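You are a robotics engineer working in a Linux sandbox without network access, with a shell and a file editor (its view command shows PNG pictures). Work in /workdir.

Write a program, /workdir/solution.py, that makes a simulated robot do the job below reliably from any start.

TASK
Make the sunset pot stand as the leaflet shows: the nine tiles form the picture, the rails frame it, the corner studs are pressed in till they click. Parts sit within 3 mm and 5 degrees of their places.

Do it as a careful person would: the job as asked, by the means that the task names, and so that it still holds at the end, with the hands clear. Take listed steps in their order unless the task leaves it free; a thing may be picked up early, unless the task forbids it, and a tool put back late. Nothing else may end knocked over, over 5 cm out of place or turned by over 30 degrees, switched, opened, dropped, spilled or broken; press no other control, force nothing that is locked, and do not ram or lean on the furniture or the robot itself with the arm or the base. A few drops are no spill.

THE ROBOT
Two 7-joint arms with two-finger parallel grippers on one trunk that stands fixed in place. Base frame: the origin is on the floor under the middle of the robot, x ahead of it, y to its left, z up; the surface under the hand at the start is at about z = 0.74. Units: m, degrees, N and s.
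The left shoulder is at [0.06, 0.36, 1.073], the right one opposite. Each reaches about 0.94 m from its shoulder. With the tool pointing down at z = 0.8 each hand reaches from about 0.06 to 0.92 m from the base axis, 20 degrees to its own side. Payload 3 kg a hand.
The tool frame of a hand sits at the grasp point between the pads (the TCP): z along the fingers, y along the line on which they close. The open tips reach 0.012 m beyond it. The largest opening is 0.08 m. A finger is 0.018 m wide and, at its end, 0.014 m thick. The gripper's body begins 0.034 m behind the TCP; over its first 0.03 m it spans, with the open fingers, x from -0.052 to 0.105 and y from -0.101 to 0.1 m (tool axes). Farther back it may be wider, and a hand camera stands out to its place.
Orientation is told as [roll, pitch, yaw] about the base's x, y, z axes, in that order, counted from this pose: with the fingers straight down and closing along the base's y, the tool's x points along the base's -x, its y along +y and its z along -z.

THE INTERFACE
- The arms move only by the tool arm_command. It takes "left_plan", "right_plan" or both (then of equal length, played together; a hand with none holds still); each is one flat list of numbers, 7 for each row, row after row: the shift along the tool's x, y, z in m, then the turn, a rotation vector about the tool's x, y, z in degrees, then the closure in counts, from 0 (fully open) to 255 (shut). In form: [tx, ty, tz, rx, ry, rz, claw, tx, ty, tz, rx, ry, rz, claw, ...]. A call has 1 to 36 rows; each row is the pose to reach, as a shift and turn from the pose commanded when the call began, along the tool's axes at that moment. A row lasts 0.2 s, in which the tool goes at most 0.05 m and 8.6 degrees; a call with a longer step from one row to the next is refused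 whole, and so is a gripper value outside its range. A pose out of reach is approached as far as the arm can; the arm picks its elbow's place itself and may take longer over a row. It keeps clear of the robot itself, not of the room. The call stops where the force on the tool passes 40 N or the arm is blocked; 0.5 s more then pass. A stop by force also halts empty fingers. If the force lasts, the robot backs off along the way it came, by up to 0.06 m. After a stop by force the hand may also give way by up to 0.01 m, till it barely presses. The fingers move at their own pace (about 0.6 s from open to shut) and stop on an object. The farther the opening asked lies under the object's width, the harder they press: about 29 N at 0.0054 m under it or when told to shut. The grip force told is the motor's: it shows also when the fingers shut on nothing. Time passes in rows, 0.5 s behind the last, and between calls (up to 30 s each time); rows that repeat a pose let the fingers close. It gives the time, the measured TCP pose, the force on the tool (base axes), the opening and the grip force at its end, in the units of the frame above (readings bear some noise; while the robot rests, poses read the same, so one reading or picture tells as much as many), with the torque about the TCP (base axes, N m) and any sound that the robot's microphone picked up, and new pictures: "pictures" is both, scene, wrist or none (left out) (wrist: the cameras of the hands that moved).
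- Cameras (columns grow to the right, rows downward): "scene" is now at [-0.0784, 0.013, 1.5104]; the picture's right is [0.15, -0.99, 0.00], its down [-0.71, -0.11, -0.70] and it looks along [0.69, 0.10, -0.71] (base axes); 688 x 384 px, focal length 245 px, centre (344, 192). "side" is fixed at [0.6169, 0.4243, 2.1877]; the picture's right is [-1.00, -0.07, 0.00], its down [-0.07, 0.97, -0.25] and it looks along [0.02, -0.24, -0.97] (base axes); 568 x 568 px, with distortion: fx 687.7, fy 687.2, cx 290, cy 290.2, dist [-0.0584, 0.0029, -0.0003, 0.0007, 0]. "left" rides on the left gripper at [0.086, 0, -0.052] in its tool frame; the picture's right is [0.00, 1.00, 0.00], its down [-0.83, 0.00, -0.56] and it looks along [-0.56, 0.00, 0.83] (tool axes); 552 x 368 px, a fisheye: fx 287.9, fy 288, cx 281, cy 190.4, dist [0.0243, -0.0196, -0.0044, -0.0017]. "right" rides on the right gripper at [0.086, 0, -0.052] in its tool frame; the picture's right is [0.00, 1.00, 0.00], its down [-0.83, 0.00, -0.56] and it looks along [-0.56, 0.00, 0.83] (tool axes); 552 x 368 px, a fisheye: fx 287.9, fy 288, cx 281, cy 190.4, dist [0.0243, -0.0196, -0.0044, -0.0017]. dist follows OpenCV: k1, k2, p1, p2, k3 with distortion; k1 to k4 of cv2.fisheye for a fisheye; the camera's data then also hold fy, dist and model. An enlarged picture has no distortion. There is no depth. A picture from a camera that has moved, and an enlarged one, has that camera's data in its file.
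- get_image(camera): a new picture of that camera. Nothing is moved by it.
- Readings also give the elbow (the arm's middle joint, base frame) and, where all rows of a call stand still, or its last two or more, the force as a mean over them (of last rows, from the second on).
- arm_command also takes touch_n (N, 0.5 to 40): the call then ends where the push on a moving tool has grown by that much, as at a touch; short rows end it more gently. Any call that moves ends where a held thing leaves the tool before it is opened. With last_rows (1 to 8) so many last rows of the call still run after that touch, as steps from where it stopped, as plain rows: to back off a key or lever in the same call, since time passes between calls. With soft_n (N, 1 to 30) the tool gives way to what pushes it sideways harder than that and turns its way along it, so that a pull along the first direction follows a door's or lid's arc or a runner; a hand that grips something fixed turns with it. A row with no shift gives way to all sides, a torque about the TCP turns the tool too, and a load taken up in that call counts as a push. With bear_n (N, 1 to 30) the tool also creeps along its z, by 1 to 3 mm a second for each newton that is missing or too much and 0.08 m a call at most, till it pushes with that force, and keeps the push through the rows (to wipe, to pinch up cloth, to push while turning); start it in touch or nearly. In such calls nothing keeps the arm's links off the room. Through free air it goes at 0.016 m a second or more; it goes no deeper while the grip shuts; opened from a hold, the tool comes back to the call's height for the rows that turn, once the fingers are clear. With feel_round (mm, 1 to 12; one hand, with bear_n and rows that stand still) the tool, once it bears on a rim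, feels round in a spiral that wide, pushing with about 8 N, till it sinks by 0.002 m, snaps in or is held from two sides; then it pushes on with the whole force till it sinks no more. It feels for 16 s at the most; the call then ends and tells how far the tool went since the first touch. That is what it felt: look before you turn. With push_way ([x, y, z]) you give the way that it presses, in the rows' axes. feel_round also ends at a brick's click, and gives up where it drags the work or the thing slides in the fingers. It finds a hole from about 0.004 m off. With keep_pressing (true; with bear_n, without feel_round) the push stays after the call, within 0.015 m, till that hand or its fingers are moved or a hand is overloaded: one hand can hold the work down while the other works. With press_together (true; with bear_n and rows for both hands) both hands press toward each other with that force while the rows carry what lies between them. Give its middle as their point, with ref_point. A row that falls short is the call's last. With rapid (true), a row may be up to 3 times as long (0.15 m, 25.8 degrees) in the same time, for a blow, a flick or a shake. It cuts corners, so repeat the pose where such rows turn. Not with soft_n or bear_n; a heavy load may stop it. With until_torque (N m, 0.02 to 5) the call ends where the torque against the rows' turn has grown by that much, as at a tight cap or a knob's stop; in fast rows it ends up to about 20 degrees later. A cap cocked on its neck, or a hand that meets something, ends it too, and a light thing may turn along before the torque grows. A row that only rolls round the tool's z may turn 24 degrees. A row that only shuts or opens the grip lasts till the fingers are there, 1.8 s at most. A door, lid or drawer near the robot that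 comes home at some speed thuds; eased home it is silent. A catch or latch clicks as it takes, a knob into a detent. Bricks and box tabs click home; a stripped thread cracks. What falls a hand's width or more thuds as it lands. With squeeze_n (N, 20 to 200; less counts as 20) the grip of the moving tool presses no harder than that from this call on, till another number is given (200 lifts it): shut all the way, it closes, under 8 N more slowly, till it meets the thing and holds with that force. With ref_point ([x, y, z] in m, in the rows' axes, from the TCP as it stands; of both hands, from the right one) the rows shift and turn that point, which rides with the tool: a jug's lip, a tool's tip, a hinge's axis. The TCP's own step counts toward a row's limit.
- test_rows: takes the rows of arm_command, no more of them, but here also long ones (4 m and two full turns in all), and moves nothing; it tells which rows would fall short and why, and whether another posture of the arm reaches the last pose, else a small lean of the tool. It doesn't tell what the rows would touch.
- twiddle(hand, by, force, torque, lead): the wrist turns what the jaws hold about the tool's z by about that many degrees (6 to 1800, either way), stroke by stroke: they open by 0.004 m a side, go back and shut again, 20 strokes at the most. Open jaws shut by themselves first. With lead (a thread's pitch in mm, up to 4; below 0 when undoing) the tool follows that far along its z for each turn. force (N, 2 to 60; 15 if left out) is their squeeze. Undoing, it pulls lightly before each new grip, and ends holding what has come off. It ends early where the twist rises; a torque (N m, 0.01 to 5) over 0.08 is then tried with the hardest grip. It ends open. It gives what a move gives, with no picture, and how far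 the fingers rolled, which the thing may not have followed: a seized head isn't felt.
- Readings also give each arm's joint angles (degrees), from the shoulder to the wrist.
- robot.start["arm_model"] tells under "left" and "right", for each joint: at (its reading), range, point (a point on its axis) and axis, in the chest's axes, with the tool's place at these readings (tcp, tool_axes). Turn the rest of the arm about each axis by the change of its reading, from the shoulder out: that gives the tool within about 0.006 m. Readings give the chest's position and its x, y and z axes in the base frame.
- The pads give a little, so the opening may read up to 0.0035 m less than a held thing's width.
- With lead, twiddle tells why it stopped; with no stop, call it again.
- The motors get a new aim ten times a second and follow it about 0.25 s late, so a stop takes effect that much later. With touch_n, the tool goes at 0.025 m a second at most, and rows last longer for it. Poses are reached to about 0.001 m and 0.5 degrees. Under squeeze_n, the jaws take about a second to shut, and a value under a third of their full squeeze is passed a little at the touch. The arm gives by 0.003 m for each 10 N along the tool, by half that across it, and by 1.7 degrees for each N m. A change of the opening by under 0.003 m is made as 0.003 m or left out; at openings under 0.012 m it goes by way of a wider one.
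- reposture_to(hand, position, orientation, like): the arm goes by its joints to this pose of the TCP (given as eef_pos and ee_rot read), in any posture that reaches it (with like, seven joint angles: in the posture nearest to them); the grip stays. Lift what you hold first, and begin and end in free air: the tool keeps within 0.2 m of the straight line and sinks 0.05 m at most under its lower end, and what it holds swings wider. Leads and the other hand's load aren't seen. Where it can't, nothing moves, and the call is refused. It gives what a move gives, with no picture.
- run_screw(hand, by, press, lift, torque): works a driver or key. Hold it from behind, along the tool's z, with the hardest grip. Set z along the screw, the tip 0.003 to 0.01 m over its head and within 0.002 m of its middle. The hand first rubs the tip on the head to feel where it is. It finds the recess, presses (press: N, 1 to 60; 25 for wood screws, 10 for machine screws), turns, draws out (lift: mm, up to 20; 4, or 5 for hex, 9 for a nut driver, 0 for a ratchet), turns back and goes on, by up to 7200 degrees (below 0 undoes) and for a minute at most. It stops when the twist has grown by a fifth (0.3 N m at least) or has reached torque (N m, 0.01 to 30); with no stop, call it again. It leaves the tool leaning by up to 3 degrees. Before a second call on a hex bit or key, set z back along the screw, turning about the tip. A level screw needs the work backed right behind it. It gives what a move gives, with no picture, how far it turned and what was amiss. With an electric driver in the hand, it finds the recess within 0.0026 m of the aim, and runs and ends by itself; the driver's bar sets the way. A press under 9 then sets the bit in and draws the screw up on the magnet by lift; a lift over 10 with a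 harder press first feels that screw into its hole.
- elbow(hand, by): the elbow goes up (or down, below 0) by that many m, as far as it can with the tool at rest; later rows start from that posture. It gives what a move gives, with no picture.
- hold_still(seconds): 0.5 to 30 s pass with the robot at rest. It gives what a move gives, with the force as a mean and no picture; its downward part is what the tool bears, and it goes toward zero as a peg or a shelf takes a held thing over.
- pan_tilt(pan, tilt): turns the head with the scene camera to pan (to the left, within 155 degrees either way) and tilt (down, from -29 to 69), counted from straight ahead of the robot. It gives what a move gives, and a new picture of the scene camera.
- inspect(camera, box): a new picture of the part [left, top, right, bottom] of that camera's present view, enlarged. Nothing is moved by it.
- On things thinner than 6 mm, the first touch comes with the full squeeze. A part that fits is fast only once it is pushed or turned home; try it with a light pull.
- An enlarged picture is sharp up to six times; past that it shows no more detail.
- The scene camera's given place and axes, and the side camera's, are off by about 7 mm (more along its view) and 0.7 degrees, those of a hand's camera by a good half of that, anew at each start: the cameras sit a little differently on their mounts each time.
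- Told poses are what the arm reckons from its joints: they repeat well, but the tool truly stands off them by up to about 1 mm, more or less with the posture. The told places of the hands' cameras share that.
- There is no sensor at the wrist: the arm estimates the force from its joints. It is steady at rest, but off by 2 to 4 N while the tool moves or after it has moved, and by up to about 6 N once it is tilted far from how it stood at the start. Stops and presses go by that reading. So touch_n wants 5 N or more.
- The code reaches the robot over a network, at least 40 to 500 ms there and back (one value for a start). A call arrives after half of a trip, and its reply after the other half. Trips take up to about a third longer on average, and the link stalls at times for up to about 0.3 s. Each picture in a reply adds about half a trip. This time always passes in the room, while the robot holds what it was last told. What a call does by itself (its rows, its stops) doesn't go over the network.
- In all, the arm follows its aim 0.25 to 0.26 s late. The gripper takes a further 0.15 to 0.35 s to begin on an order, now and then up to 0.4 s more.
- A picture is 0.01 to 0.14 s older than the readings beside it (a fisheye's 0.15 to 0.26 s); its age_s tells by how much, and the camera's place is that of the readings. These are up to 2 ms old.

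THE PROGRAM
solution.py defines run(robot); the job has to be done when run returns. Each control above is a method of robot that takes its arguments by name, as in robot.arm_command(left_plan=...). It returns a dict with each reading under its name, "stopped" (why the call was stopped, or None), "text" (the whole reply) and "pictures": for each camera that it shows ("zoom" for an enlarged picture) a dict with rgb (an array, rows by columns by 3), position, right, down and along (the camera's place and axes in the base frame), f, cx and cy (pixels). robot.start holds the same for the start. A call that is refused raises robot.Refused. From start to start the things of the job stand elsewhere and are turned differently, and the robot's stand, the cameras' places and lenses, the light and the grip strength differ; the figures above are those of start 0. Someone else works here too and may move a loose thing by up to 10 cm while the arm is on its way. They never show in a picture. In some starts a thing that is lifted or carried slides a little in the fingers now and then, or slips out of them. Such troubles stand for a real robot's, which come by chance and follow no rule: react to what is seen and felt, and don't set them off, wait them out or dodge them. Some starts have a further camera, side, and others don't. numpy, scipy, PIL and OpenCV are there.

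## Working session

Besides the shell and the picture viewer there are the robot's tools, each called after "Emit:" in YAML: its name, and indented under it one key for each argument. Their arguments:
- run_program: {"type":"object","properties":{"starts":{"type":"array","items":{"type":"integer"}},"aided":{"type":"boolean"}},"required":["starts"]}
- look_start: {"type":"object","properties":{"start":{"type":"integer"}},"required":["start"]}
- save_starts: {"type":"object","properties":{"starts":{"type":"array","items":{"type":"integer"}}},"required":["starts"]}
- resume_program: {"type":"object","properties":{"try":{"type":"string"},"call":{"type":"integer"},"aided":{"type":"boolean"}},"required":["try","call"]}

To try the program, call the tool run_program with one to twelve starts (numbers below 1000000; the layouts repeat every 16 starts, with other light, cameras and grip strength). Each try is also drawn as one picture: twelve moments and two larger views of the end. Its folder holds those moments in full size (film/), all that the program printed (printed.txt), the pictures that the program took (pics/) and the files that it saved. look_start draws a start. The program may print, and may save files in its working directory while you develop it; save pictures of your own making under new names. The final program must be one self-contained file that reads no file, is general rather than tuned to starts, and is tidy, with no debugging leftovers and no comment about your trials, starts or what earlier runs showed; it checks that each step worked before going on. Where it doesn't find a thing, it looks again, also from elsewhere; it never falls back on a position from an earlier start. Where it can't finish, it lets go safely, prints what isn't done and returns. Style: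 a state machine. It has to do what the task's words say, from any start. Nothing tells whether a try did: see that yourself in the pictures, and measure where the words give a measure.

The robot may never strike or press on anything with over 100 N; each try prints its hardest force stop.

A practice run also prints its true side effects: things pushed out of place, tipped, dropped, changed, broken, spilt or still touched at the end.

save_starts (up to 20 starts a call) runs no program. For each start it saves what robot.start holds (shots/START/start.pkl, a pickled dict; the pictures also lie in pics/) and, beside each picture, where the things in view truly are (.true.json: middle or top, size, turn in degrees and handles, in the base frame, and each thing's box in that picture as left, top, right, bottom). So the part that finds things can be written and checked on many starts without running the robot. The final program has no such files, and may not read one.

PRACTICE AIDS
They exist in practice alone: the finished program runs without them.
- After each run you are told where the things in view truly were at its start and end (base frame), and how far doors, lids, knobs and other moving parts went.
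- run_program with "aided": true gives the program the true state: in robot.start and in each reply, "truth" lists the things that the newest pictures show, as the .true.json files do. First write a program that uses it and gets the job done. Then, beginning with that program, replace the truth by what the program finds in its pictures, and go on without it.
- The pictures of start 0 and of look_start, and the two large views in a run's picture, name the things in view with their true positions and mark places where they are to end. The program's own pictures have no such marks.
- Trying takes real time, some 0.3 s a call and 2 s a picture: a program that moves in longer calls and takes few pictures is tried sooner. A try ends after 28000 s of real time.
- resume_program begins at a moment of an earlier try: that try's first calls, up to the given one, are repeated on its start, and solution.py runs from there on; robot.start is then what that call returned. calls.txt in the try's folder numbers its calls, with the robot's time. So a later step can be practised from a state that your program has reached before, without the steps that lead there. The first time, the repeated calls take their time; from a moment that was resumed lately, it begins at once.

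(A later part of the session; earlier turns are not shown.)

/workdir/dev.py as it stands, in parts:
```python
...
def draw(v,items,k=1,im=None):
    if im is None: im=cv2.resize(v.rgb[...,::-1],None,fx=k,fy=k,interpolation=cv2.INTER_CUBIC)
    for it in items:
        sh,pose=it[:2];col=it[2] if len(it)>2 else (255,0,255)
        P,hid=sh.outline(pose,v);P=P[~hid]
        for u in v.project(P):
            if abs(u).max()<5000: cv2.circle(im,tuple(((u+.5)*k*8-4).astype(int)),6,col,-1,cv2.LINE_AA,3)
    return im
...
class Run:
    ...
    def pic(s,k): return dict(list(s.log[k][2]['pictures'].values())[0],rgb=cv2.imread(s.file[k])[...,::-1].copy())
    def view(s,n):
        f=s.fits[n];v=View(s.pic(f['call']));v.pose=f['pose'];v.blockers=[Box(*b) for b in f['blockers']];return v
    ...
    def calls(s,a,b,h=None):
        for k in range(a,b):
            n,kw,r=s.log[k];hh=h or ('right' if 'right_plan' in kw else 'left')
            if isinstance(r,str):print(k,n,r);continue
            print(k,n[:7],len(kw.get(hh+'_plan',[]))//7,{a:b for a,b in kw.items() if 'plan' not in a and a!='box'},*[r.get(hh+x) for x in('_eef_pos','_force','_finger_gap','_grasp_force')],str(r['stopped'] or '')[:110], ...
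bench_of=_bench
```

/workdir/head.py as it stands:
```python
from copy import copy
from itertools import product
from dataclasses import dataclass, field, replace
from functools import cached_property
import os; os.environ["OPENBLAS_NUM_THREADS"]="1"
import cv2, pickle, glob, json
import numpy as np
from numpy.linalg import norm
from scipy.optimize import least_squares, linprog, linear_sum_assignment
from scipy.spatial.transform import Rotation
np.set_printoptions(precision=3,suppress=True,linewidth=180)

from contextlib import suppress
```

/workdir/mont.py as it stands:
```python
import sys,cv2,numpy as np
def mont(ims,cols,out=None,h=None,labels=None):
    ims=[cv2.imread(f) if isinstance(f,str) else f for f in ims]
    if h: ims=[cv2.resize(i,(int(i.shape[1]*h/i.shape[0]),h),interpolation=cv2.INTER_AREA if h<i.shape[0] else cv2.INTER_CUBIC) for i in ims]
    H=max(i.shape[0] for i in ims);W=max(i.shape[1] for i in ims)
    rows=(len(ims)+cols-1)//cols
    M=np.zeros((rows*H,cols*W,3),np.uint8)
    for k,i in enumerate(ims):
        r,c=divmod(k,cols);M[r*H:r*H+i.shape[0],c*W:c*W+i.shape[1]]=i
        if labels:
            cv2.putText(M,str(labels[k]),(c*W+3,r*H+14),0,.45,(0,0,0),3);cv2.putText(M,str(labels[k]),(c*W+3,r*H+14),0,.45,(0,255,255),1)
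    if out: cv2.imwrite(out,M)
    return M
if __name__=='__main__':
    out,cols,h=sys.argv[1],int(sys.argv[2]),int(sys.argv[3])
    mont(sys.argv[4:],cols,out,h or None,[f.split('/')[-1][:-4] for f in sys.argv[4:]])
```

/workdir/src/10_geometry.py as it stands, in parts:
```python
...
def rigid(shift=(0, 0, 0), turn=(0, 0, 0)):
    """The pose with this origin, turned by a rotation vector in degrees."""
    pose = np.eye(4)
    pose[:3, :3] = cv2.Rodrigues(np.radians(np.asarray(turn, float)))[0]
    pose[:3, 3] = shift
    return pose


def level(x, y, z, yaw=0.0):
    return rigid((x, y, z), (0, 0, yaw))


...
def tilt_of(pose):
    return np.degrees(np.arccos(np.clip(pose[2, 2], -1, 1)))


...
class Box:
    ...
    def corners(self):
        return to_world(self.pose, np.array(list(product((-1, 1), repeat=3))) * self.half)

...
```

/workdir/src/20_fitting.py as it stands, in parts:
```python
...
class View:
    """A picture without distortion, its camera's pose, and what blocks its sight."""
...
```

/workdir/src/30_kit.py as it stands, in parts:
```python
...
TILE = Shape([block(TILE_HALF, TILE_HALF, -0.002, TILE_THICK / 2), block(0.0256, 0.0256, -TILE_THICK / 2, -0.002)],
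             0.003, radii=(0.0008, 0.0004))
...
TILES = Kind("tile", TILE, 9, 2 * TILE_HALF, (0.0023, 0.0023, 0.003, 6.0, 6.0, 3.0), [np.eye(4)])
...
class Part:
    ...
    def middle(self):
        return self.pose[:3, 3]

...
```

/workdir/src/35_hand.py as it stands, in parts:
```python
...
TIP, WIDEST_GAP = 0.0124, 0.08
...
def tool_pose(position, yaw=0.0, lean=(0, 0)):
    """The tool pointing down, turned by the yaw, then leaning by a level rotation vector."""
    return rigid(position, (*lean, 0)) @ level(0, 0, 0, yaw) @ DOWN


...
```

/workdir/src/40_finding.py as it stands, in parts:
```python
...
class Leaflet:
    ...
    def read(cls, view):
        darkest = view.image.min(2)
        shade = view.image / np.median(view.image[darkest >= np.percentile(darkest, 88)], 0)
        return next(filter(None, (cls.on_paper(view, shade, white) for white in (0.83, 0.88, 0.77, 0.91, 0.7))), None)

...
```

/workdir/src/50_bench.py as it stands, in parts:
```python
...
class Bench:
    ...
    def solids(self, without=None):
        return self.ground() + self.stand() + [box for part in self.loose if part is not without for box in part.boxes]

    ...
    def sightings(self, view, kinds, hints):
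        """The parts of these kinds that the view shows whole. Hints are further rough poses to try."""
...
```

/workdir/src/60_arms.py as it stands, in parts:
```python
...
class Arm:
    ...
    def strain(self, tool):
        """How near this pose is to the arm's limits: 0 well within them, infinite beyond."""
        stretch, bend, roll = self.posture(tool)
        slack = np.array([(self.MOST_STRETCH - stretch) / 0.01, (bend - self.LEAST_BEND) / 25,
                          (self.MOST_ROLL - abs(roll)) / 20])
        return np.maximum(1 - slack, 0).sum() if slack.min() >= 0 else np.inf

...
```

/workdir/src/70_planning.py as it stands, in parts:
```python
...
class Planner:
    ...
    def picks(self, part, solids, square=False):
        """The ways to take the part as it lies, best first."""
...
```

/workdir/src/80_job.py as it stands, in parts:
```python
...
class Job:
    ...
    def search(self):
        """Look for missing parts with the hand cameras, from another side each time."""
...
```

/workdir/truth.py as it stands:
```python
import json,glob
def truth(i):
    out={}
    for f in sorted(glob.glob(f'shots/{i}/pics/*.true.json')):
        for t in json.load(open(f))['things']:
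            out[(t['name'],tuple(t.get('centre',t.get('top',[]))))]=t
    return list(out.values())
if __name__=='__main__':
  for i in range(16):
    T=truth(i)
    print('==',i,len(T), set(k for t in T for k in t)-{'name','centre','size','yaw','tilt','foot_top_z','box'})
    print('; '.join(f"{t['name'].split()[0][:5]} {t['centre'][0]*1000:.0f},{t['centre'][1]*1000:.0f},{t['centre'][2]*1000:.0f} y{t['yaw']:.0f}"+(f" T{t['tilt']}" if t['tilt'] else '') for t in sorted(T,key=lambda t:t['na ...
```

Emit:
run_program:
  starts: [130,150,138,111,51,143]

```text
start 130: the program ran to its end; ended at 913 s after 512 calls; force stops 0; side effects: none; picture: runs/020_start130/film.png
truly, at the start (base frame, m): gull tile middle [0.689, 0.366, 0.752], turned 161.0 degrees; cloud tile middle [0.581, 0.23, 0.755], turned -84.0 degrees; flock tile middle [0.576, 0.135, 0.754], turned -30.0 degrees; shore tile middle [0.684, 0.211, 0.755], turned -16.0 degrees; sail tile middle [0.912, 0.276, 0.754], turned -115.0 degrees; sun tile middle [0.614, 0.301, 0.755], turned 172.0 degrees; bow tile middle [0.8, 0.227, 0.755], turned 160.0 degrees; stern tile middle [0.656, 0.115, 0.755], turned -90.0 degrees; wave tile middle [0.791, 0.438, 0.745], turned 171.0 degrees; frame rail middle [0.846, -0.438, 0.758], turned 157.0 degrees; frame rail middle [0.73, -0.226, 0.758], turned 147.0 degrees; frame rail middle [0.795, -0.314, 0.758], turned 0.0 degrees; frame rail middle [0.795, -0.366, 0.758], turned 0.0 degrees; corner stud middle [0.603, -0.294, 0.763], turned 149.0 degrees; corner stud middle [0.616, -0.142, 0.763], turned 36.0 degrees; corner stud middle [0.589, 0.015, 0.763], turned 104.0 degrees
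truly, at the end (base frame, m): gull tile middle [0.842, 0.003, 0.769], turned -90.0 degrees; cloud tile middle [0.843, -0.05, 0.769], turned -90.0 degrees; flock tile middle [0.843, -0.103, 0.769], turned -91.0 degrees; shore tile middle [0.79, 0.003, 0.769], turned -91.0 degrees; sail tile middle [0.791, -0.05, 0.769], turned -91.0 degrees; sun tile middle [0.791, -0.103, 0.769], turned -91.0 degrees; bow tile middle [0.738, 0.004, 0.769], turned -91.0 degrees; stern tile middle [0.739, -0.049, 0.769], turned -91.0 degrees; wave tile middle [0.739, -0.101, 0.769], turned -91.0 degrees; frame rail middle [0.79, -0.138, 0.768], turned 180.0 degrees; frame rail middle [0.703, -0.05, 0.768], turned 90.0 degrees; frame rail middle [0.878, -0.05, 0.768], turned -90.0 degrees; frame rail middle [0.79, 0.038, 0.768], turned 0.0 degrees; corner stud middle [0.703, 0.038, 0.773], turned -180.0 degrees; corner stud middle [0.879, -0.138, 0.773], turned 0.0 degrees; corner stud middle [0.879, 0.038, 0.773], turned 88.0 degrees
The pot stand is built; its parts are seen within 2.6 mm of their places.

start 150: the program ran to its end; ended at 1083 s after 562 calls; force stops 0; side effects: none; picture: runs/020_start150/film.png
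truly, at the start (base frame, m): gull tile middle [0.794, 0.396, 0.755], turned 56.0 degrees; cloud tile middle [0.85, 0.192, 0.755], turned 91.0 degrees; flock tile middle [0.636, 0.059, 0.755], turned -70.0 degrees; shore tile middle [0.618, 0.379, 0.755], turned -100.0 degrees; sail tile middle [0.886, 0.398, 0.755], turned -88.0 degrees; sun tile middle [0.636, -0.065, 0.755], turned 149.0 degrees; bow tile middle [0.701, 0.332, 0.755], turned 55.0 degrees; stern tile middle [0.611, 0.199, 0.755], turned 49.0 degrees; wave tile middle [0.632, 0.473, 0.75], turned -178.0 degrees; frame rail middle [0.827, -0.11, 0.758], turned -28.0 degrees; frame rail middle [0.634, -0.156, 0.758], turned 172.0 degrees; frame rail middle [0.795, -0.214, 0.758], turned 0.0 degrees; frame rail middle [0.795, -0.266, 0.758], turned 0.0 degrees; corner stud middle [0.562, 0.075, 0.753], turned -166.0 degrees; corner stud middle [0.672, -0.234, 0.763], turned -94.0 degrees; corner stud middle [0.662, -0.38, 0.753], turned 99.0 degrees
truly, at the end (base frame, m): gull tile middle [0.843, 0.105, 0.769], turned -90.0 degrees; cloud tile middle [0.844, 0.051, 0.769], turned -90.0 degrees; flock tile middle [0.843, -0.002, 0.769], turned -91.0 degrees; shore tile middle [0.79, 0.104, 0.769], turned -90.0 degrees; sail tile middle [0.791, 0.051, 0.769], turned -90.0 degrees; sun tile middle [0.791, -0.001, 0.769], turned -90.0 degrees; bow tile middle [0.737, 0.104, 0.769], turned -90.0 degrees; stern tile middle [0.738, 0.052, 0.769], turned -89.0 degrees; wave tile middle [0.738, 0.0, 0.769], turned -88.0 degrees; frame rail middle [0.789, 0.14, 0.768], turned 1.0 degrees; frame rail middle [0.878, 0.051, 0.768], turned -90.0 degrees; frame rail middle [0.79, -0.036, 0.768], turned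 0.0 degrees; frame rail middle [0.703, 0.051, 0.768], turned 90.0 degrees; corner stud middle [0.878, 0.14, 0.773], turned 180.0 degrees; corner stud middle [0.879, -0.036, 0.773], turned -90.0 degrees; corner stud middle [0.703, -0.037, 0.773], turned 90.0 degrees
The pot stand is built; its parts are seen within 1.5 mm of their places.

start 138: the program ran to its end; ended at 1218 s after 604 calls; force stops 0; side effects: none; picture: runs/020_start138/film.png
truly, at the start (base frame, m): gull tile middle [0.835, 0.257, 0.755], turned 72.0 degrees; cloud tile middle [0.607, 0.245, 0.755], turned -32.0 degrees; flock tile middle [0.885, 0.175, 0.755], turned 159.0 degrees; shore tile middle [0.57, 0.058, 0.753], turned 82.0 degrees; sail tile middle [0.869, 0.403, 0.754], turned 55.0 degrees; sun tile middle [0.713, 0.23, 0.755], turned -116.0 degrees; bow tile middle [0.661, 0.34, 0.755], turned 89.0 degrees; stern tile middle [0.588, 0.158, 0.755], turned 161.0 degrees; wave tile middle [0.734, 0.413, 0.752], turned 75.0 degrees; frame rail middle [0.795, -0.16, 0.758], turned 0.0 degrees; frame rail middle [0.789, -0.393, 0.758], turned 0.0 degrees; frame rail middle [0.824, -0.268, 0.758], turned -177.0 degrees; frame rail middle [0.795, -0.316, 0.758], turned 0.0 degrees; corner stud middle [0.623, -0.215, 0.763], turned -172.0 degrees; corner stud middle [0.661, -0.377, 0.763], turned 48.0 degrees; corner stud middle [0.563, -0.156, 0.753], turned -86.0 degrees
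truly, at the end (base frame, m): gull tile middle [0.842, 0.053, 0.769], turned -90.0 degrees; cloud tile middle [0.843, 0.0, 0.769], turned -90.0 degrees; flock tile middle [0.842, -0.053, 0.769], turned -91.0 degrees; shore tile middle [0.79, 0.054, 0.769], turned -89.0 degrees; sail tile middle [0.79, 0.0, 0.769], turned -90.0 degrees; sun tile middle [0.79, -0.052, 0.769], turned -91.0 degrees; bow tile middle [0.737, 0.053, 0.769], turned -90.0 degrees; stern tile middle [0.738, -0.001, 0.769], turned -90.0 degrees; wave tile middle [0.737, -0.053, 0.769], turned -91.0 degrees; frame rail middle [0.878, 0.0, 0.768], turned 90.0 degrees; frame rail middle [0.702, 0.0, 0.768], turned 90.0 degrees; frame rail middle [0.789, -0.088, 0.768], turned 180.0 degrees; frame rail middle [0.789, 0.088, 0.768], turned 0.0 degrees; corner stud middle [0.702, -0.088, 0.773], turned 180.0 degrees; corner stud middle [0.702, 0.088, 0.773], turned 90.0 degrees; corner stud middle [0.878, 0.088, 0.773], turned -90.0 degrees
The pot stand is built; its parts are seen within 1.2 mm of their places.

start 111: the program ran to its end; ended at 1279 s after 683 calls; force stops 0; side effects: none; picture: runs/020_start111/film.png
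truly, at the start (base frame, m): gull tile middle [0.625, 0.577, 0.751], turned -31.0 degrees; cloud tile middle [0.889, 0.529, 0.755], turned -42.0 degrees; flock tile middle [0.759, 0.591, 0.745], turned 132.0 degrees; shore tile middle [0.676, 0.438, 0.755], turned 103.0 degrees; sail tile middle [0.932, 0.428, 0.751], turned 40.0 degrees; sun tile middle [0.783, 0.32, 0.755], turned 101.0 degrees; bow tile middle [0.831, 0.438, 0.755], turned 104.0 degrees; stern tile middle [0.587, 0.3, 0.755], turned -169.0 degrees; wave tile middle [0.577, 0.394, 0.754], turned -40.0 degrees; frame rail middle [0.795, -0.01, 0.758], turned 0.0 degrees; frame rail middle [0.702, -0.063, 0.758], turned -5.0 degrees; frame rail middle [0.795, -0.114, 0.758], turned 0.0 degrees; frame rail middle [0.795, -0.166, 0.758], turned 0.0 degrees; corner stud middle [0.597, 0.014, 0.763], turned 92.0 degrees; corner stud middle [0.815, -0.213, 0.763], turned 2.0 degrees; corner stud middle [0.752, -0.246, 0.763], turned -123.0 degrees
truly, at the end (base frame, m): gull tile middle [0.843, 0.203, 0.769], turned -90.0 degrees; cloud tile middle [0.842, 0.151, 0.769], turned -90.0 degrees; flock tile middle [0.843, 0.098, 0.769], turned -90.0 degrees; shore tile middle [0.789, 0.202, 0.769], turned -90.0 degrees; sail tile middle [0.79, 0.15, 0.769], turned -90.0 degrees; sun tile middle [0.789, 0.098, 0.769], turned -90.0 degrees; bow tile middle [0.737, 0.203, 0.769], turned -89.0 degrees; stern tile middle [0.737, 0.15, 0.769], turned -90.0 degrees; wave tile middle [0.737, 0.098, 0.769], turned -90.0 degrees; frame rail middle [0.878, 0.151, 0.768], turned 90.0 degrees; frame rail middle [0.789, 0.238, 0.768], turned 0.0 degrees; frame rail middle [0.789, 0.063, 0.768], turned 0.0 degrees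; frame rail middle [0.702, 0.15, 0.768], turned 90.0 degrees; corner stud middle [0.702, 0.238, 0.773], turned 90.0 degrees; corner stud middle [0.879, 0.063, 0.773], turned 0.0 degrees; corner stud middle [0.703, 0.062, 0.773], turned -90.0 degrees
The pot stand is built; its parts are seen within 1.5 mm of their places.

start 51: the program ran to its end; ended at 1344 s after 624 calls; force stops 0; side effects: none; picture: runs/020_start51/film.png
truly, at the start (base frame, m): gull tile middle [0.929, 0.398, 0.752], turned -144.0 degrees; cloud tile middle [0.592, 0.329, 0.755], turned 171.0 degrees; flock tile middle [0.698, 0.479, 0.745], turned 83.0 degrees; shore tile middle [0.62, 0.413, 0.755], turned -67.0 degrees; sail tile middle [0.783, 0.488, 0.745], turned -72.0 degrees; sun tile middle [0.692, 0.329, 0.755], turned 102.0 degrees; bow tile middle [0.633, 0.139, 0.755], turned 75.0 degrees; stern tile middle [0.617, 0.241, 0.755], turned -36.0 degrees; wave tile middle [0.873, 0.211, 0.755], turned 81.0 degrees; frame rail middle [0.795, -0.11, 0.758], turned 0.0 degrees; frame rail middle [0.795, -0.162, 0.758], turned 0.0 degrees; frame rail middle [0.756, -0.226, 0.758], turned -180.0 degrees; frame rail middle [0.795, -0.266, 0.758], turned 0.0 degrees; corner stud middle [0.704, -0.338, 0.763], turned -69.0 degrees; corner stud middle [0.62, -0.133, 0.763], turned 1.0 degrees; corner stud middle [0.608, -0.066, 0.763], turned -50.0 degrees
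truly, at the end (base frame, m): gull tile middle [0.842, 0.104, 0.769], turned -90.0 degrees; cloud tile middle [0.843, 0.049, 0.769], turned -90.0 degrees; flock tile middle [0.842, -0.003, 0.769], turned -91.0 degrees; shore tile middle [0.79, 0.103, 0.769], turned -90.0 degrees; sail tile middle [0.791, 0.05, 0.769], turned -90.0 degrees; sun tile middle [0.79, -0.002, 0.769], turned -90.0 degrees; bow tile middle [0.738, 0.102, 0.769], turned -90.0 degrees; stern tile middle [0.738, 0.05, 0.769], turned -90.0 degrees; wave tile middle [0.737, -0.002, 0.769], turned -90.0 degrees; frame rail middle [0.702, 0.05, 0.768], turned 90.0 degrees; frame rail middle [0.789, 0.139, 0.768], turned 0.0 degrees; frame rail middle [0.878, 0.051, 0.768], turned -90.0 degrees; frame rail middle [0.789, -0.037, 0.768], turned 0.0 degrees; corner stud middle [0.702, 0.138, 0.773], turned 0.0 degrees; corner stud middle [0.878, 0.139, 0.773], turned 0.0 degrees; corner stud middle [0.703, -0.038, 0.773], turned -90.0 degrees
The pot stand is built; its parts are seen within 1.2 mm of their places.

start 143: the program ran to its end; ended at 622 s after 250 calls; force stops 0; side effects: none; picture: runs/020_start143/film.png
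truly, at the start (base frame, m): gull tile middle [0.625, 0.577, 0.751], turned -31.0 degrees; cloud tile middle [0.889, 0.529, 0.755], turned -42.0 degrees; flock tile middle [0.759, 0.591, 0.745], turned 132.0 degrees; shore tile middle [0.676, 0.438, 0.755], turned 103.0 degrees; sail tile middle [0.932, 0.428, 0.751], turned 40.0 degrees; sun tile middle [0.783, 0.32, 0.755], turned 101.0 degrees; bow tile middle [0.831, 0.438, 0.755], turned 104.0 degrees; stern tile middle [0.587, 0.3, 0.755], turned -169.0 degrees; wave tile middle [0.577, 0.394, 0.754], turned -40.0 degrees; frame rail middle [0.795, -0.01, 0.758], turned 0.0 degrees; frame rail middle [0.702, -0.063, 0.758], turned -5.0 degrees; frame rail middle [0.795, -0.114, 0.758], turned 0.0 degrees; frame rail middle [0.795, -0.166, 0.758], turned 0.0 degrees; corner stud middle [0.597, 0.014, 0.763], turned 92.0 degrees; corner stud middle [0.815, -0.213, 0.763], turned 2.0 degrees; corner stud middle [0.752, -0.246, 0.763], turned -123.0 degrees
truly, at the end (base frame, m): gull tile middle [0.625, 0.577, 0.751], turned -31.0 degrees; cloud tile middle [0.889, 0.529, 0.755], turned -42.0 degrees; flock tile middle [0.759, 0.591, 0.745], turned 132.0 degrees; shore tile middle [0.676, 0.438, 0.755], turned 103.0 degrees; sail tile middle [0.988, 0.405, 0.745], turned 25.0 degrees; sun tile middle [0.783, 0.32, 0.755], turned 101.0 degrees; bow tile middle [0.831, 0.438, 0.755], turned 104.0 degrees; stern tile middle [0.612, 0.32, 0.755], turned 180.0 degrees; wave tile middle [0.576, 0.394, 0.754], turned -40.0 degrees; frame rail middle [0.724, 0.349, 0.758], turned 30.0 degrees; frame rail middle [0.702, -0.063, 0.758], turned -5.0 degrees; frame rail middle [0.795, -0.114, 0.758], turned 0.0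 degrees; frame rail middle [0.795, -0.166, 0.758], turned 0.0 degrees; corner stud middle [0.598, -0.168, 0.763], turned 90.0 degrees; corner stud middle [0.815, -0.213, 0.763], turned 2.0 degrees; corner stud middle [0.752, -0.246, 0.763], turned -123.0 degrees
Not done: the middle tile, the far tile, the right tile, the near tile, the left tile, the far right tile, the near right tile, the far left tile, the near left tile, the left rail, the near rail, the right rail, the far rail, the far left stud, the near left stud, the near right stud, the far right stud
```

```bash
cd /workdir; python3 odd.py '020*' | cut -c1-640; grep -B3 -A16 -m1 "drag left tile" runs/020_start143/out.txt | cut -c1-170
```

```text
020_start111 snaps 4 proud 3.8 [1.6, 1.6, 1.6, 1.1] part0.8#3 load0.78#122 base0.63#175 heck0.36#71 
     32:relay-stud 47:relay-stud 62:relay-tile 89:drag-tile 98:relay-tile 183:"fit_in: FAULT tile." 200:"fit_in: FAULT tile." 211:relay-tile 270:"fit_in: FAULT tile." 288:"fit_in: FAULT tile." 296:drag-tile* 323:"fit_in: FAULT tile." 343:OFF-tile 357:drag-tile* 425:"fit_in: FAULT rail." 435:relay-rail 461:OFF-rail 488:drag-rail* 499:press-rail* 509:relay-rail FINAL [-0.08  0.39  0.  ] 0.1684
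020_start130 snaps 4 proud 4.2 [1.6, 1.1, 0.9, 1.2] part0.65#61 load0.88#114 base0.64#129 heck0.59#169 
     32:SEARCH 34:relay-stud 49:relay-stud 77:drag-tile 202:OFF-tile 217:drag-tile* 238:"fit_in: FAULT tile." 255:"fit_in: FAULT tile." 273:"fit_in: FAULT tile." 311:"fit_in: the rail left the fingers." 353:OFF-rail 402:OFF-stud FINAL [ 0.65 -0.13  0.  ] 0.0292
020_start138 snaps 4 proud 0.4 [1.4, 1.4, 1.4, 1.3] part0.8#3 load0.9#31 base0.7#148 heck0.6#207 
     32:relay-stud 47:relay-tile 82:"fit_in: FAULT tile." 92:SEARCH 146:OFF-tile 181:"fit_in: FAULT tile." 196:drag-tile* 237:"fit_in: FAULT tile." 256:"fit_in: FAULT tile." 266:drag-tile* 285:"fit_in: FAULT tile." 302:OFF-tile 322:OFF-tile 341:"fit_in: the tile left the fingers." 365:relay-tile FINAL [-0.12  0.41  0.  ] 0.0007
020_start143 snaps 0 proud 0 [] part0.18#38 load0.93#33 base0.87#37 
     33:relay-stud 48:relay-stud 63:relay-tile 65:"pick: the tile left the fingers." 77:relay-tile 102:drag-tile 104:"drag: the fingertips did not meet the tile." 119:FIND_AGAIN 119:"find_again: the tile is not where it should be." 131:FIND_AGAIN 131:"find_again: the tile is not where it should be." 137:relay-tile 141:FIND_AGAIN 141:"find_again: the tile is not where it should be." 151:FIND_AGAIN 151:"find_again: the tile is not where it should be." 157:relay-rail 173:"choose: no way is open to fit the middle tile." 183:"pick: the fingers missed the tile." 196:FIND_AGAIN 196:"find_again: the tile is not where it should be." 206:FIND
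020_start150 snaps 4 proud 0.2 [1.3, 1.1, 2.2, 1.8] base0.64#177 part0.49#3 load0.86#26 heck0.52#121 
     32:relay-tile 36:relay-tile 39:FIND_AGAIN 40:relay-rail 55:relay-tile 71:relay-tile 74:relay-tile 89:relay-tile 105:relay-tile 123:relay-stud 235:"fit_in: FAULT tile." 285:OFF-tile 412:"fit_in: FAULT rail." FINAL [0.29 1.63 0.  ] 0.1653
020_start51 snaps 4 proud 0.3 [1.4, 0.9, 1.2, 1.4] part0.23#177 load0.86#138 base0.59#184 heck0.54#90 
     32:relay-stud 47:relay-tile 115:"fit_in: FAULT tile." 134:"fit_in: FAULT tile." 229:OFF-tile 247:drag-tile* 258:drag-tile 274:OFF-tile 295:"fit_in: FAULT rail." 311:OFF-rail 336:"fit_in: FAULT rail." 348:relay-rail 366:FIND_AGAIN 367:drag-tile* 385:"fit_in: FAULT rail." 450:relay-rail 564:relay-stud 566:FIND_AGAIN 567:relay-stud FINAL [0.2  0.77 0.  ] 0.1085
    base #14 d [-0.02 -0.38  0.19] r [0.   0.   0.07] s 0.94 w 0.90 m 0.68 n 579
    base #15 d [ 0.92  0.11 -0.25] r [ 0.    0.   -0.02] s 0.95 w 0.92 m 0.68 n 579
[102] t=204 real=256 choose 
[102] t=204 real=257 sight drag left tile 4 at [932.36 428.19 750.95] tilt 10 lean 32 depth 0 open 0.000 cost 3.8 -> [897.72 448.19 754.71]
    part #16 d [-0.33 -0.1   0.24] r [-0.04  0.52 -0.13] s 0.93 w 0.97 m 0.79 n 72
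[104] t=209 real=260 drag 
>>> In the step drag: the fingertips did not meet the tile.
[107] t=217 real=266 recover 
[109] t=220 real=268 survey 
    base #17 d [0.43 0.59 0.  ] r [0. 0. 0.] s 0.93 w 0.92 m 0.70 n 709
[116] t=229 real=295 choose 
[116] t=229 real=295 sight carry left tile 4 at [598.23  73.68 757.38] tilt 10 lean 16 depth 0.0045 open 0.066 cost 1.4 -> the middle tile
    base #18 d [-0.47 -0.43  0.07] r [0.   0.   0.07] s 0.96 w 0.93 m 0.68 n 251
    part #19 d [8.9  6.73 1.97] r [0.99 7.71 0.67] s 0.49 w 0.47 m 0.39 n 87
[119] t=251 real=306 find_again 
>>> In the step find_again: the tile is not where it should be.
[120] t=251 real=311 recover 
[120] t=251 real=311 survey 
    base #20 d [0.31 0.34 0.  ] r [ 0.    0.   -0.08] s 0.93 w 0.93 m 0.71 n 610
[125] t=260 real=331 choose 
```

```bash
cd /workdir && cat > /tmp/t.py <<'E'
import sys;sys.path.insert(0,'/workdir')
from dev import *
R=Run('020_start143');ims=[];L=[]
R.calls(102,110,'left');print(R.log[106][2]['text'][:300])
R.calls(63,71,'left')
s=R.states[116];b=bench_of(s)
ims.append(draw(R.view(16),[(TILE,R.fits[16]['fit'])]))
for k in range(109,116):
    if R.log[k][0]=='inspect': ims.append(draw(View(R.pic(k),s['mounts'][0]),[(p.kind.shape,p.pose) for p in b.loose]))
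mont([ims[0],ims[2],ims[3]],3,'v/m.png',h=340)
E
python3 /tmp/t.py; cat runs/020_start143/printed.txt | head -5; ls runs/020_start143/film
```

```text
102 arm_com 17 {} [0.9239, 0.4257, 0.8382] [-0.4, -1.0, 1.2] 0.0799 0.0  
103 inspect 0 {'camera': 'left'} None None None None  
104 arm_com 2 {} [0.9238, 0.4255, 0.8382] [-0.6, -0.8, 1.4] 0.0 19.3  
105 arm_com 6 {} [0.9224, 0.4267, 0.7809] [0.5, -1.4, 2.4] 0.0 19.6  
106 arm_com 16 {'touch_n': 6} [0.9224, 0.4275, 0.7615] [1.4, -1.2, 2.7] 0.0 19.6  
107 arm_com 2 {} [0.9224, 0.4275, 0.7616] [1.7, -1.2, 2.7] 0.006 0.0  
108 arm_com 3 {} [0.9222, 0.4277, 0.8012] [0.7, -1.5, 1.3] 0.006 0.1  
109 arm_com 20 {} [0.5551, 0.4653, 0.9473] [1.4, -3.4, 2.8] 0.006 0.1  
time: 217.1
left_eef_pos: [0.9224, 0.4275, 0.7615]
left_ee_rot: [-0.3, 31.5, -175.8]
left_force: [1.4, -1.2, 2.7]
left_torque: [0.07, 0.34, 0.02]
left_finger_gap: 0.0
left_grasp_force: 19.6
left_joint angles: [-19.5, 82.8, 29.9, 46.0, -47.6, 27.3, -161.1]
left_elbow: [0.378, 0.429, 1.042]
right_eef_
63 arm_com 15 {} [0.5868, 0.3002, 0.8304] [-0.5, -2.8, 2.1] 0.0799 0.2  
64 inspect 0 {'camera': 'left'} None None None None  
65 arm_com 4 {} [0.5874, 0.2997, 0.7883] [0.7, -3.3, 2.0] 0.066 0.0  
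66 arm_com 8 {'touch_n': 7} [0.5871, 0.3003, 0.7644] [0.5, -0.8, 4.1] 0.066 0.0  
67 arm_com 2 {} [0.5872, 0.3004, 0.7644] [0.5, -0.5, 4.0] 0.0514 24.5  
68 arm_com 4 {} [0.5861, 0.2997, 0.794] [-0.3, -1.0, -0.3] 0.0413 0.1 stopped in row 4 (left hand): the held thing left the tool; the commanded pose is now the measured one 
69 arm_com 2 {} [0.5863, 0.3001, 0.7937] [-0.2, -1.9, -0.4] 0.0475 0.1  
70 arm_com 3 {} [0.5857, 0.2994, 0.8336] [-1.2, -2.5, 0.3] 0.0475 0.1  
Not done: the middle tile, the far tile, the right tile, the near tile, the left tile, the far right tile, the near right tile, the far left tile, the near left tile, the left rail, the near rail, the right rail, the far rail, the far left stud, the near left stud, the near right stud, the far right stud
00_0s.png
01_15s.png
02_36s.png
03_83s.png
04_99s.png
05_125s.png
06_166s.png
07_211s.png
08_280s.png
09_404s.png
10_498s.png
11_622s.png
```

View /workdir/v/m.png

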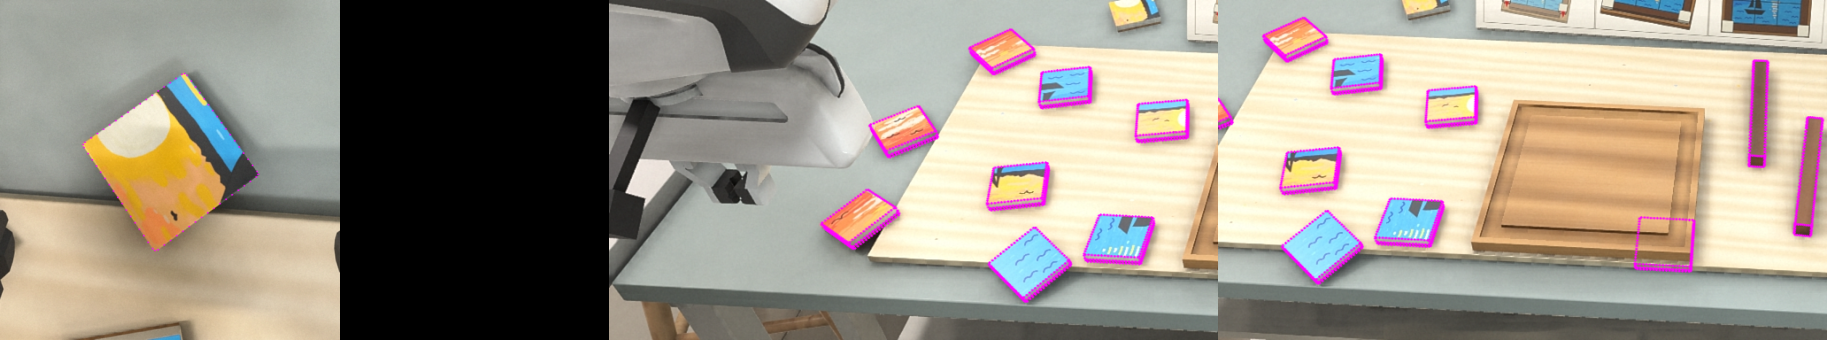

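```bash
cd /workdir && cat > moves.py <<'E'
from dev import *
import sys,re
for D in sorted(sum((glob.glob('runs/'+p) for p in sys.argv[1:]),[])):
    R=Run(D[5:]);L=open(D+'/out.txt').read().splitlines();ks=[k for k in sorted(R.states) if R.states[k]['state']=='choose'];out=[]
    ev={};k=0
    for l in L:
        m=re.match(r'\[(\d+)\] t=(\d+) real=\d+ (\w+)',l)
        if m and m[3]=='choose':k=int(m[1])
        ev[k]=ev.get(k,'')+l+'\n'
    for n,(a,b) in enumerate(zip(ks,ks[1:])):
        t=ev.get(a,'')
        if re.search('FAULT|left the fingers|check_part|check_stand|fetch_base',t): continue
        A,B=bench_of(R.states[a]).loose,bench_of(R.states[b]).loose
        g=[p for p in A if not any(q.kind is p.kind and q.face==p.face and norm(q.middle-p.middle)<.012 for q in B)]
        h=[p for p in B if not any(q.kind is p.kind and q.face==p.face and norm(q.middle-p.middle)<.012 for q in A)]
        if g and h and len(out)<2: out.append(f"errand{n} {re.search('t=[0-9]+',t)[0]} {g[0].kind.name} {g[0].middle[:2]}->{h[0].middle[:2]} {norm(g[0].middle-h[0].middle)*100:.0f}cm tilt{tilt_of(h[0].pose):.0f}")
    if out: print(D[5:],*out,sep=' | ')
E
python3 moves.py '014*' '016*' '020*'
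```

```text
014_start0 | errand22 t=785 stud [ 0.951 -0.205]->[ 0.788 -0.391] 25cm tilt72
014_start23 | errand0 t=48 tile [0.693 0.253]->[0.782 0.26 ] 9cm tilt0
014_start25 | errand0 t=48 tile [ 0.638 -0.055]->[ 0.632 -0.107] 5cm tilt0
014_start33 | errand10 t=320 tile [0.694 0.392]->[0.675 0.298] 10cm tilt0
016_start46 | errand9 t=296 tile [0.746 0.219]->[0.695 0.191] 6cm tilt0 | errand17 t=469 rail [ 0.688 -0.041]->[ 0.754 -0.247] 22cm tilt2
020_start111 | errand16 t=546 tile [0.631 0.097]->[0.685 0.098] 5cm tilt0
020_start143 | errand5 t=204 tile [0.932 0.428]->[0.598 0.074] 49cm tilt10 | errand6 t=229 tile [0.598 0.074]->[0.585 0.062] 2cm tilt0
020_start150 | errand1 t=89 tile [ 0.717 -0.027]->[0.639 0.052] 11cm tilt0
020_start51 | errand28 t=1209 stud [ 0.92  -0.179]->[ 0.907 -0.177] 2cm tilt0
```

```bash
cd /workdir && cat > /tmp/t.py <<'E'
import sys;sys.path.insert(0,'/workdir')
from dev import *
class L:
    def call(s,*a,camera): return dict(pictures={camera:None})
arms=[Arm(L(),'left',1),Arm(L(),'right',-1)]
R=Run('020_start143');b=bench_of(R.states[102]);b.loose=[];P=Planner(b,arms)
print(b.leaflet.wall.corners().min(0),b.leaflet.wall.corners().max(0))
for p in (0,20,32,44,50,56,62):
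    print(p,[round(float(max([x for x in np.arange(.8,1,.002) if arms[0].strain(tool_pose((x,y,.746),0,(0,-p))@rigid((0,0,-TIP)))<np.inf],default=0)),3) for y in(.36,.2,.1)],end=' ')
print()
for x in (.937,.945,.955,.965):
    print(x,*[''.join('#' if P.picks(Part(TILES,level(x,y,.745,w),4),b.solids()) else '.' for w in (0,10,20,30,45,60,70,80)) for y in (.1,.15,.2,.25,.3,.4,.5,.55,.6)])
s=R.states[116];b=bench_of(s);b.loose=[]
print([(p.face,p.middle[:2],round(p.quality,2)) for p in b.sightings(View(R.pic(114),s['mounts'][0],s['cast']),[TILES],())])
E
python3 /tmp/t.py
```

```text
[ 0.93  -0.097  0.689] [1.164 0.333 1.012]
0 [0.854, 0.838, 0.81] 20 [0.916, 0.898, 0.872] 32 [0.94, 0.924, 0.896] 44 [0.952, 0.936, 0.91] 50 [0.952, 0.938, 0.912] 56 [0.948, 0.936, 0.914] 62 [0.0, 0.932, 0.912] 
0.937 ........ ........ #....... #....... ##.....# ###....# ##...... ###..... ........
0.945 ........ ........ ........ #......# ##.....# ###....# ##...... ........ ........
0.955 ........ ........ ........ ........ ........ ##.....# ........ ........ ........
0.965 ........ ........ ........ ........ ........ ........ ........ ........ ........
[(6, array([0.832, 0.439]), np.float64(1.63)), (7, array([0.613, 0.321]), np.float64(1.7)), (1, array([0.89 , 0.529]), np.float64(1.6)), (3, array([0.677, 0.439]), np.float64(1.59)), (5, array([0.784, 0.321]), np.float64(1.62)), (8, array([0.577, 0.395]), np.float64(1.57))]
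```

```bash
cd /workdir && ls && wc -l src/* && cat build.py
```

```text
bad.py
build.py
cal0.py
cal1.py
cal2.py
cal3.py
cast.py
dev.py
devtail.py
dims.py
e1.py
e2.py
e3.py
e4.py
e5.py
ed.py
faults.py
fing.pkl
head.py
lay.py
lg.sh
lib0.py
lib1.py
mont.py
moves.py
odd.py
pics
railstat.py
runs
shots
smoke.py
solution.py
src
src_011
start0
surveys.py
t1.py
t2.py
t3.py
t4.py
t5.py
tbase.py
tcal.py
tchk.py
tf2.sh
tfind.py
tplan.py
truth.py
ts.py
v
    14 src/00_head.py
   160 src/10_geometry.py
   222 src/20_fitting.py
    89 src/30_kit.py
    83 src/35_hand.py
   266 src/40_finding.py
   286 src/50_bench.py
   215 src/60_arms.py
    68 src/65_calibration.py
   314 src/70_planning.py
   496 src/80_job.py
  2213 total
"""build.py [final] [resume RUN CALL] [stop EXPR] [exp FILE]"""
import sys,glob,re,pickle,zlib,base64
a=sys.argv[1:]
s=''.join(open(f).read() for f in sorted(glob.glob('/workdir/src/[0-9]*.py')))
if 'final' in a: s=''.join(l for l in s.splitlines(True) if not l.lstrip().startswith('DEBUG'))
else:
    R=None
    if 'resume' in a:
        i=a.index('resume');n=int(a[i+2]);st=pickle.load(open(glob.glob(f'/workdir/runs/{a[i+1]}')[0]+'/rec.pkl','rb'))['states'][n];print(st['state'])
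        R=base64.b64encode(zlib.compress(pickle.dumps((n,st)))).decode()
    s+=open('/workdir/devtail.py').read()+f"RESUME={R!r}\nSTOP={a[a.index('stop')+1] if 'stop' in a else None!r}\n"
    if 'exp' in a: s+=open(a[a.index('exp')+1]).read()
compile(s,'solution.py','exec');open('/workdir/solution.py','w').write(s);print(s.count('\n'),'lines')
```

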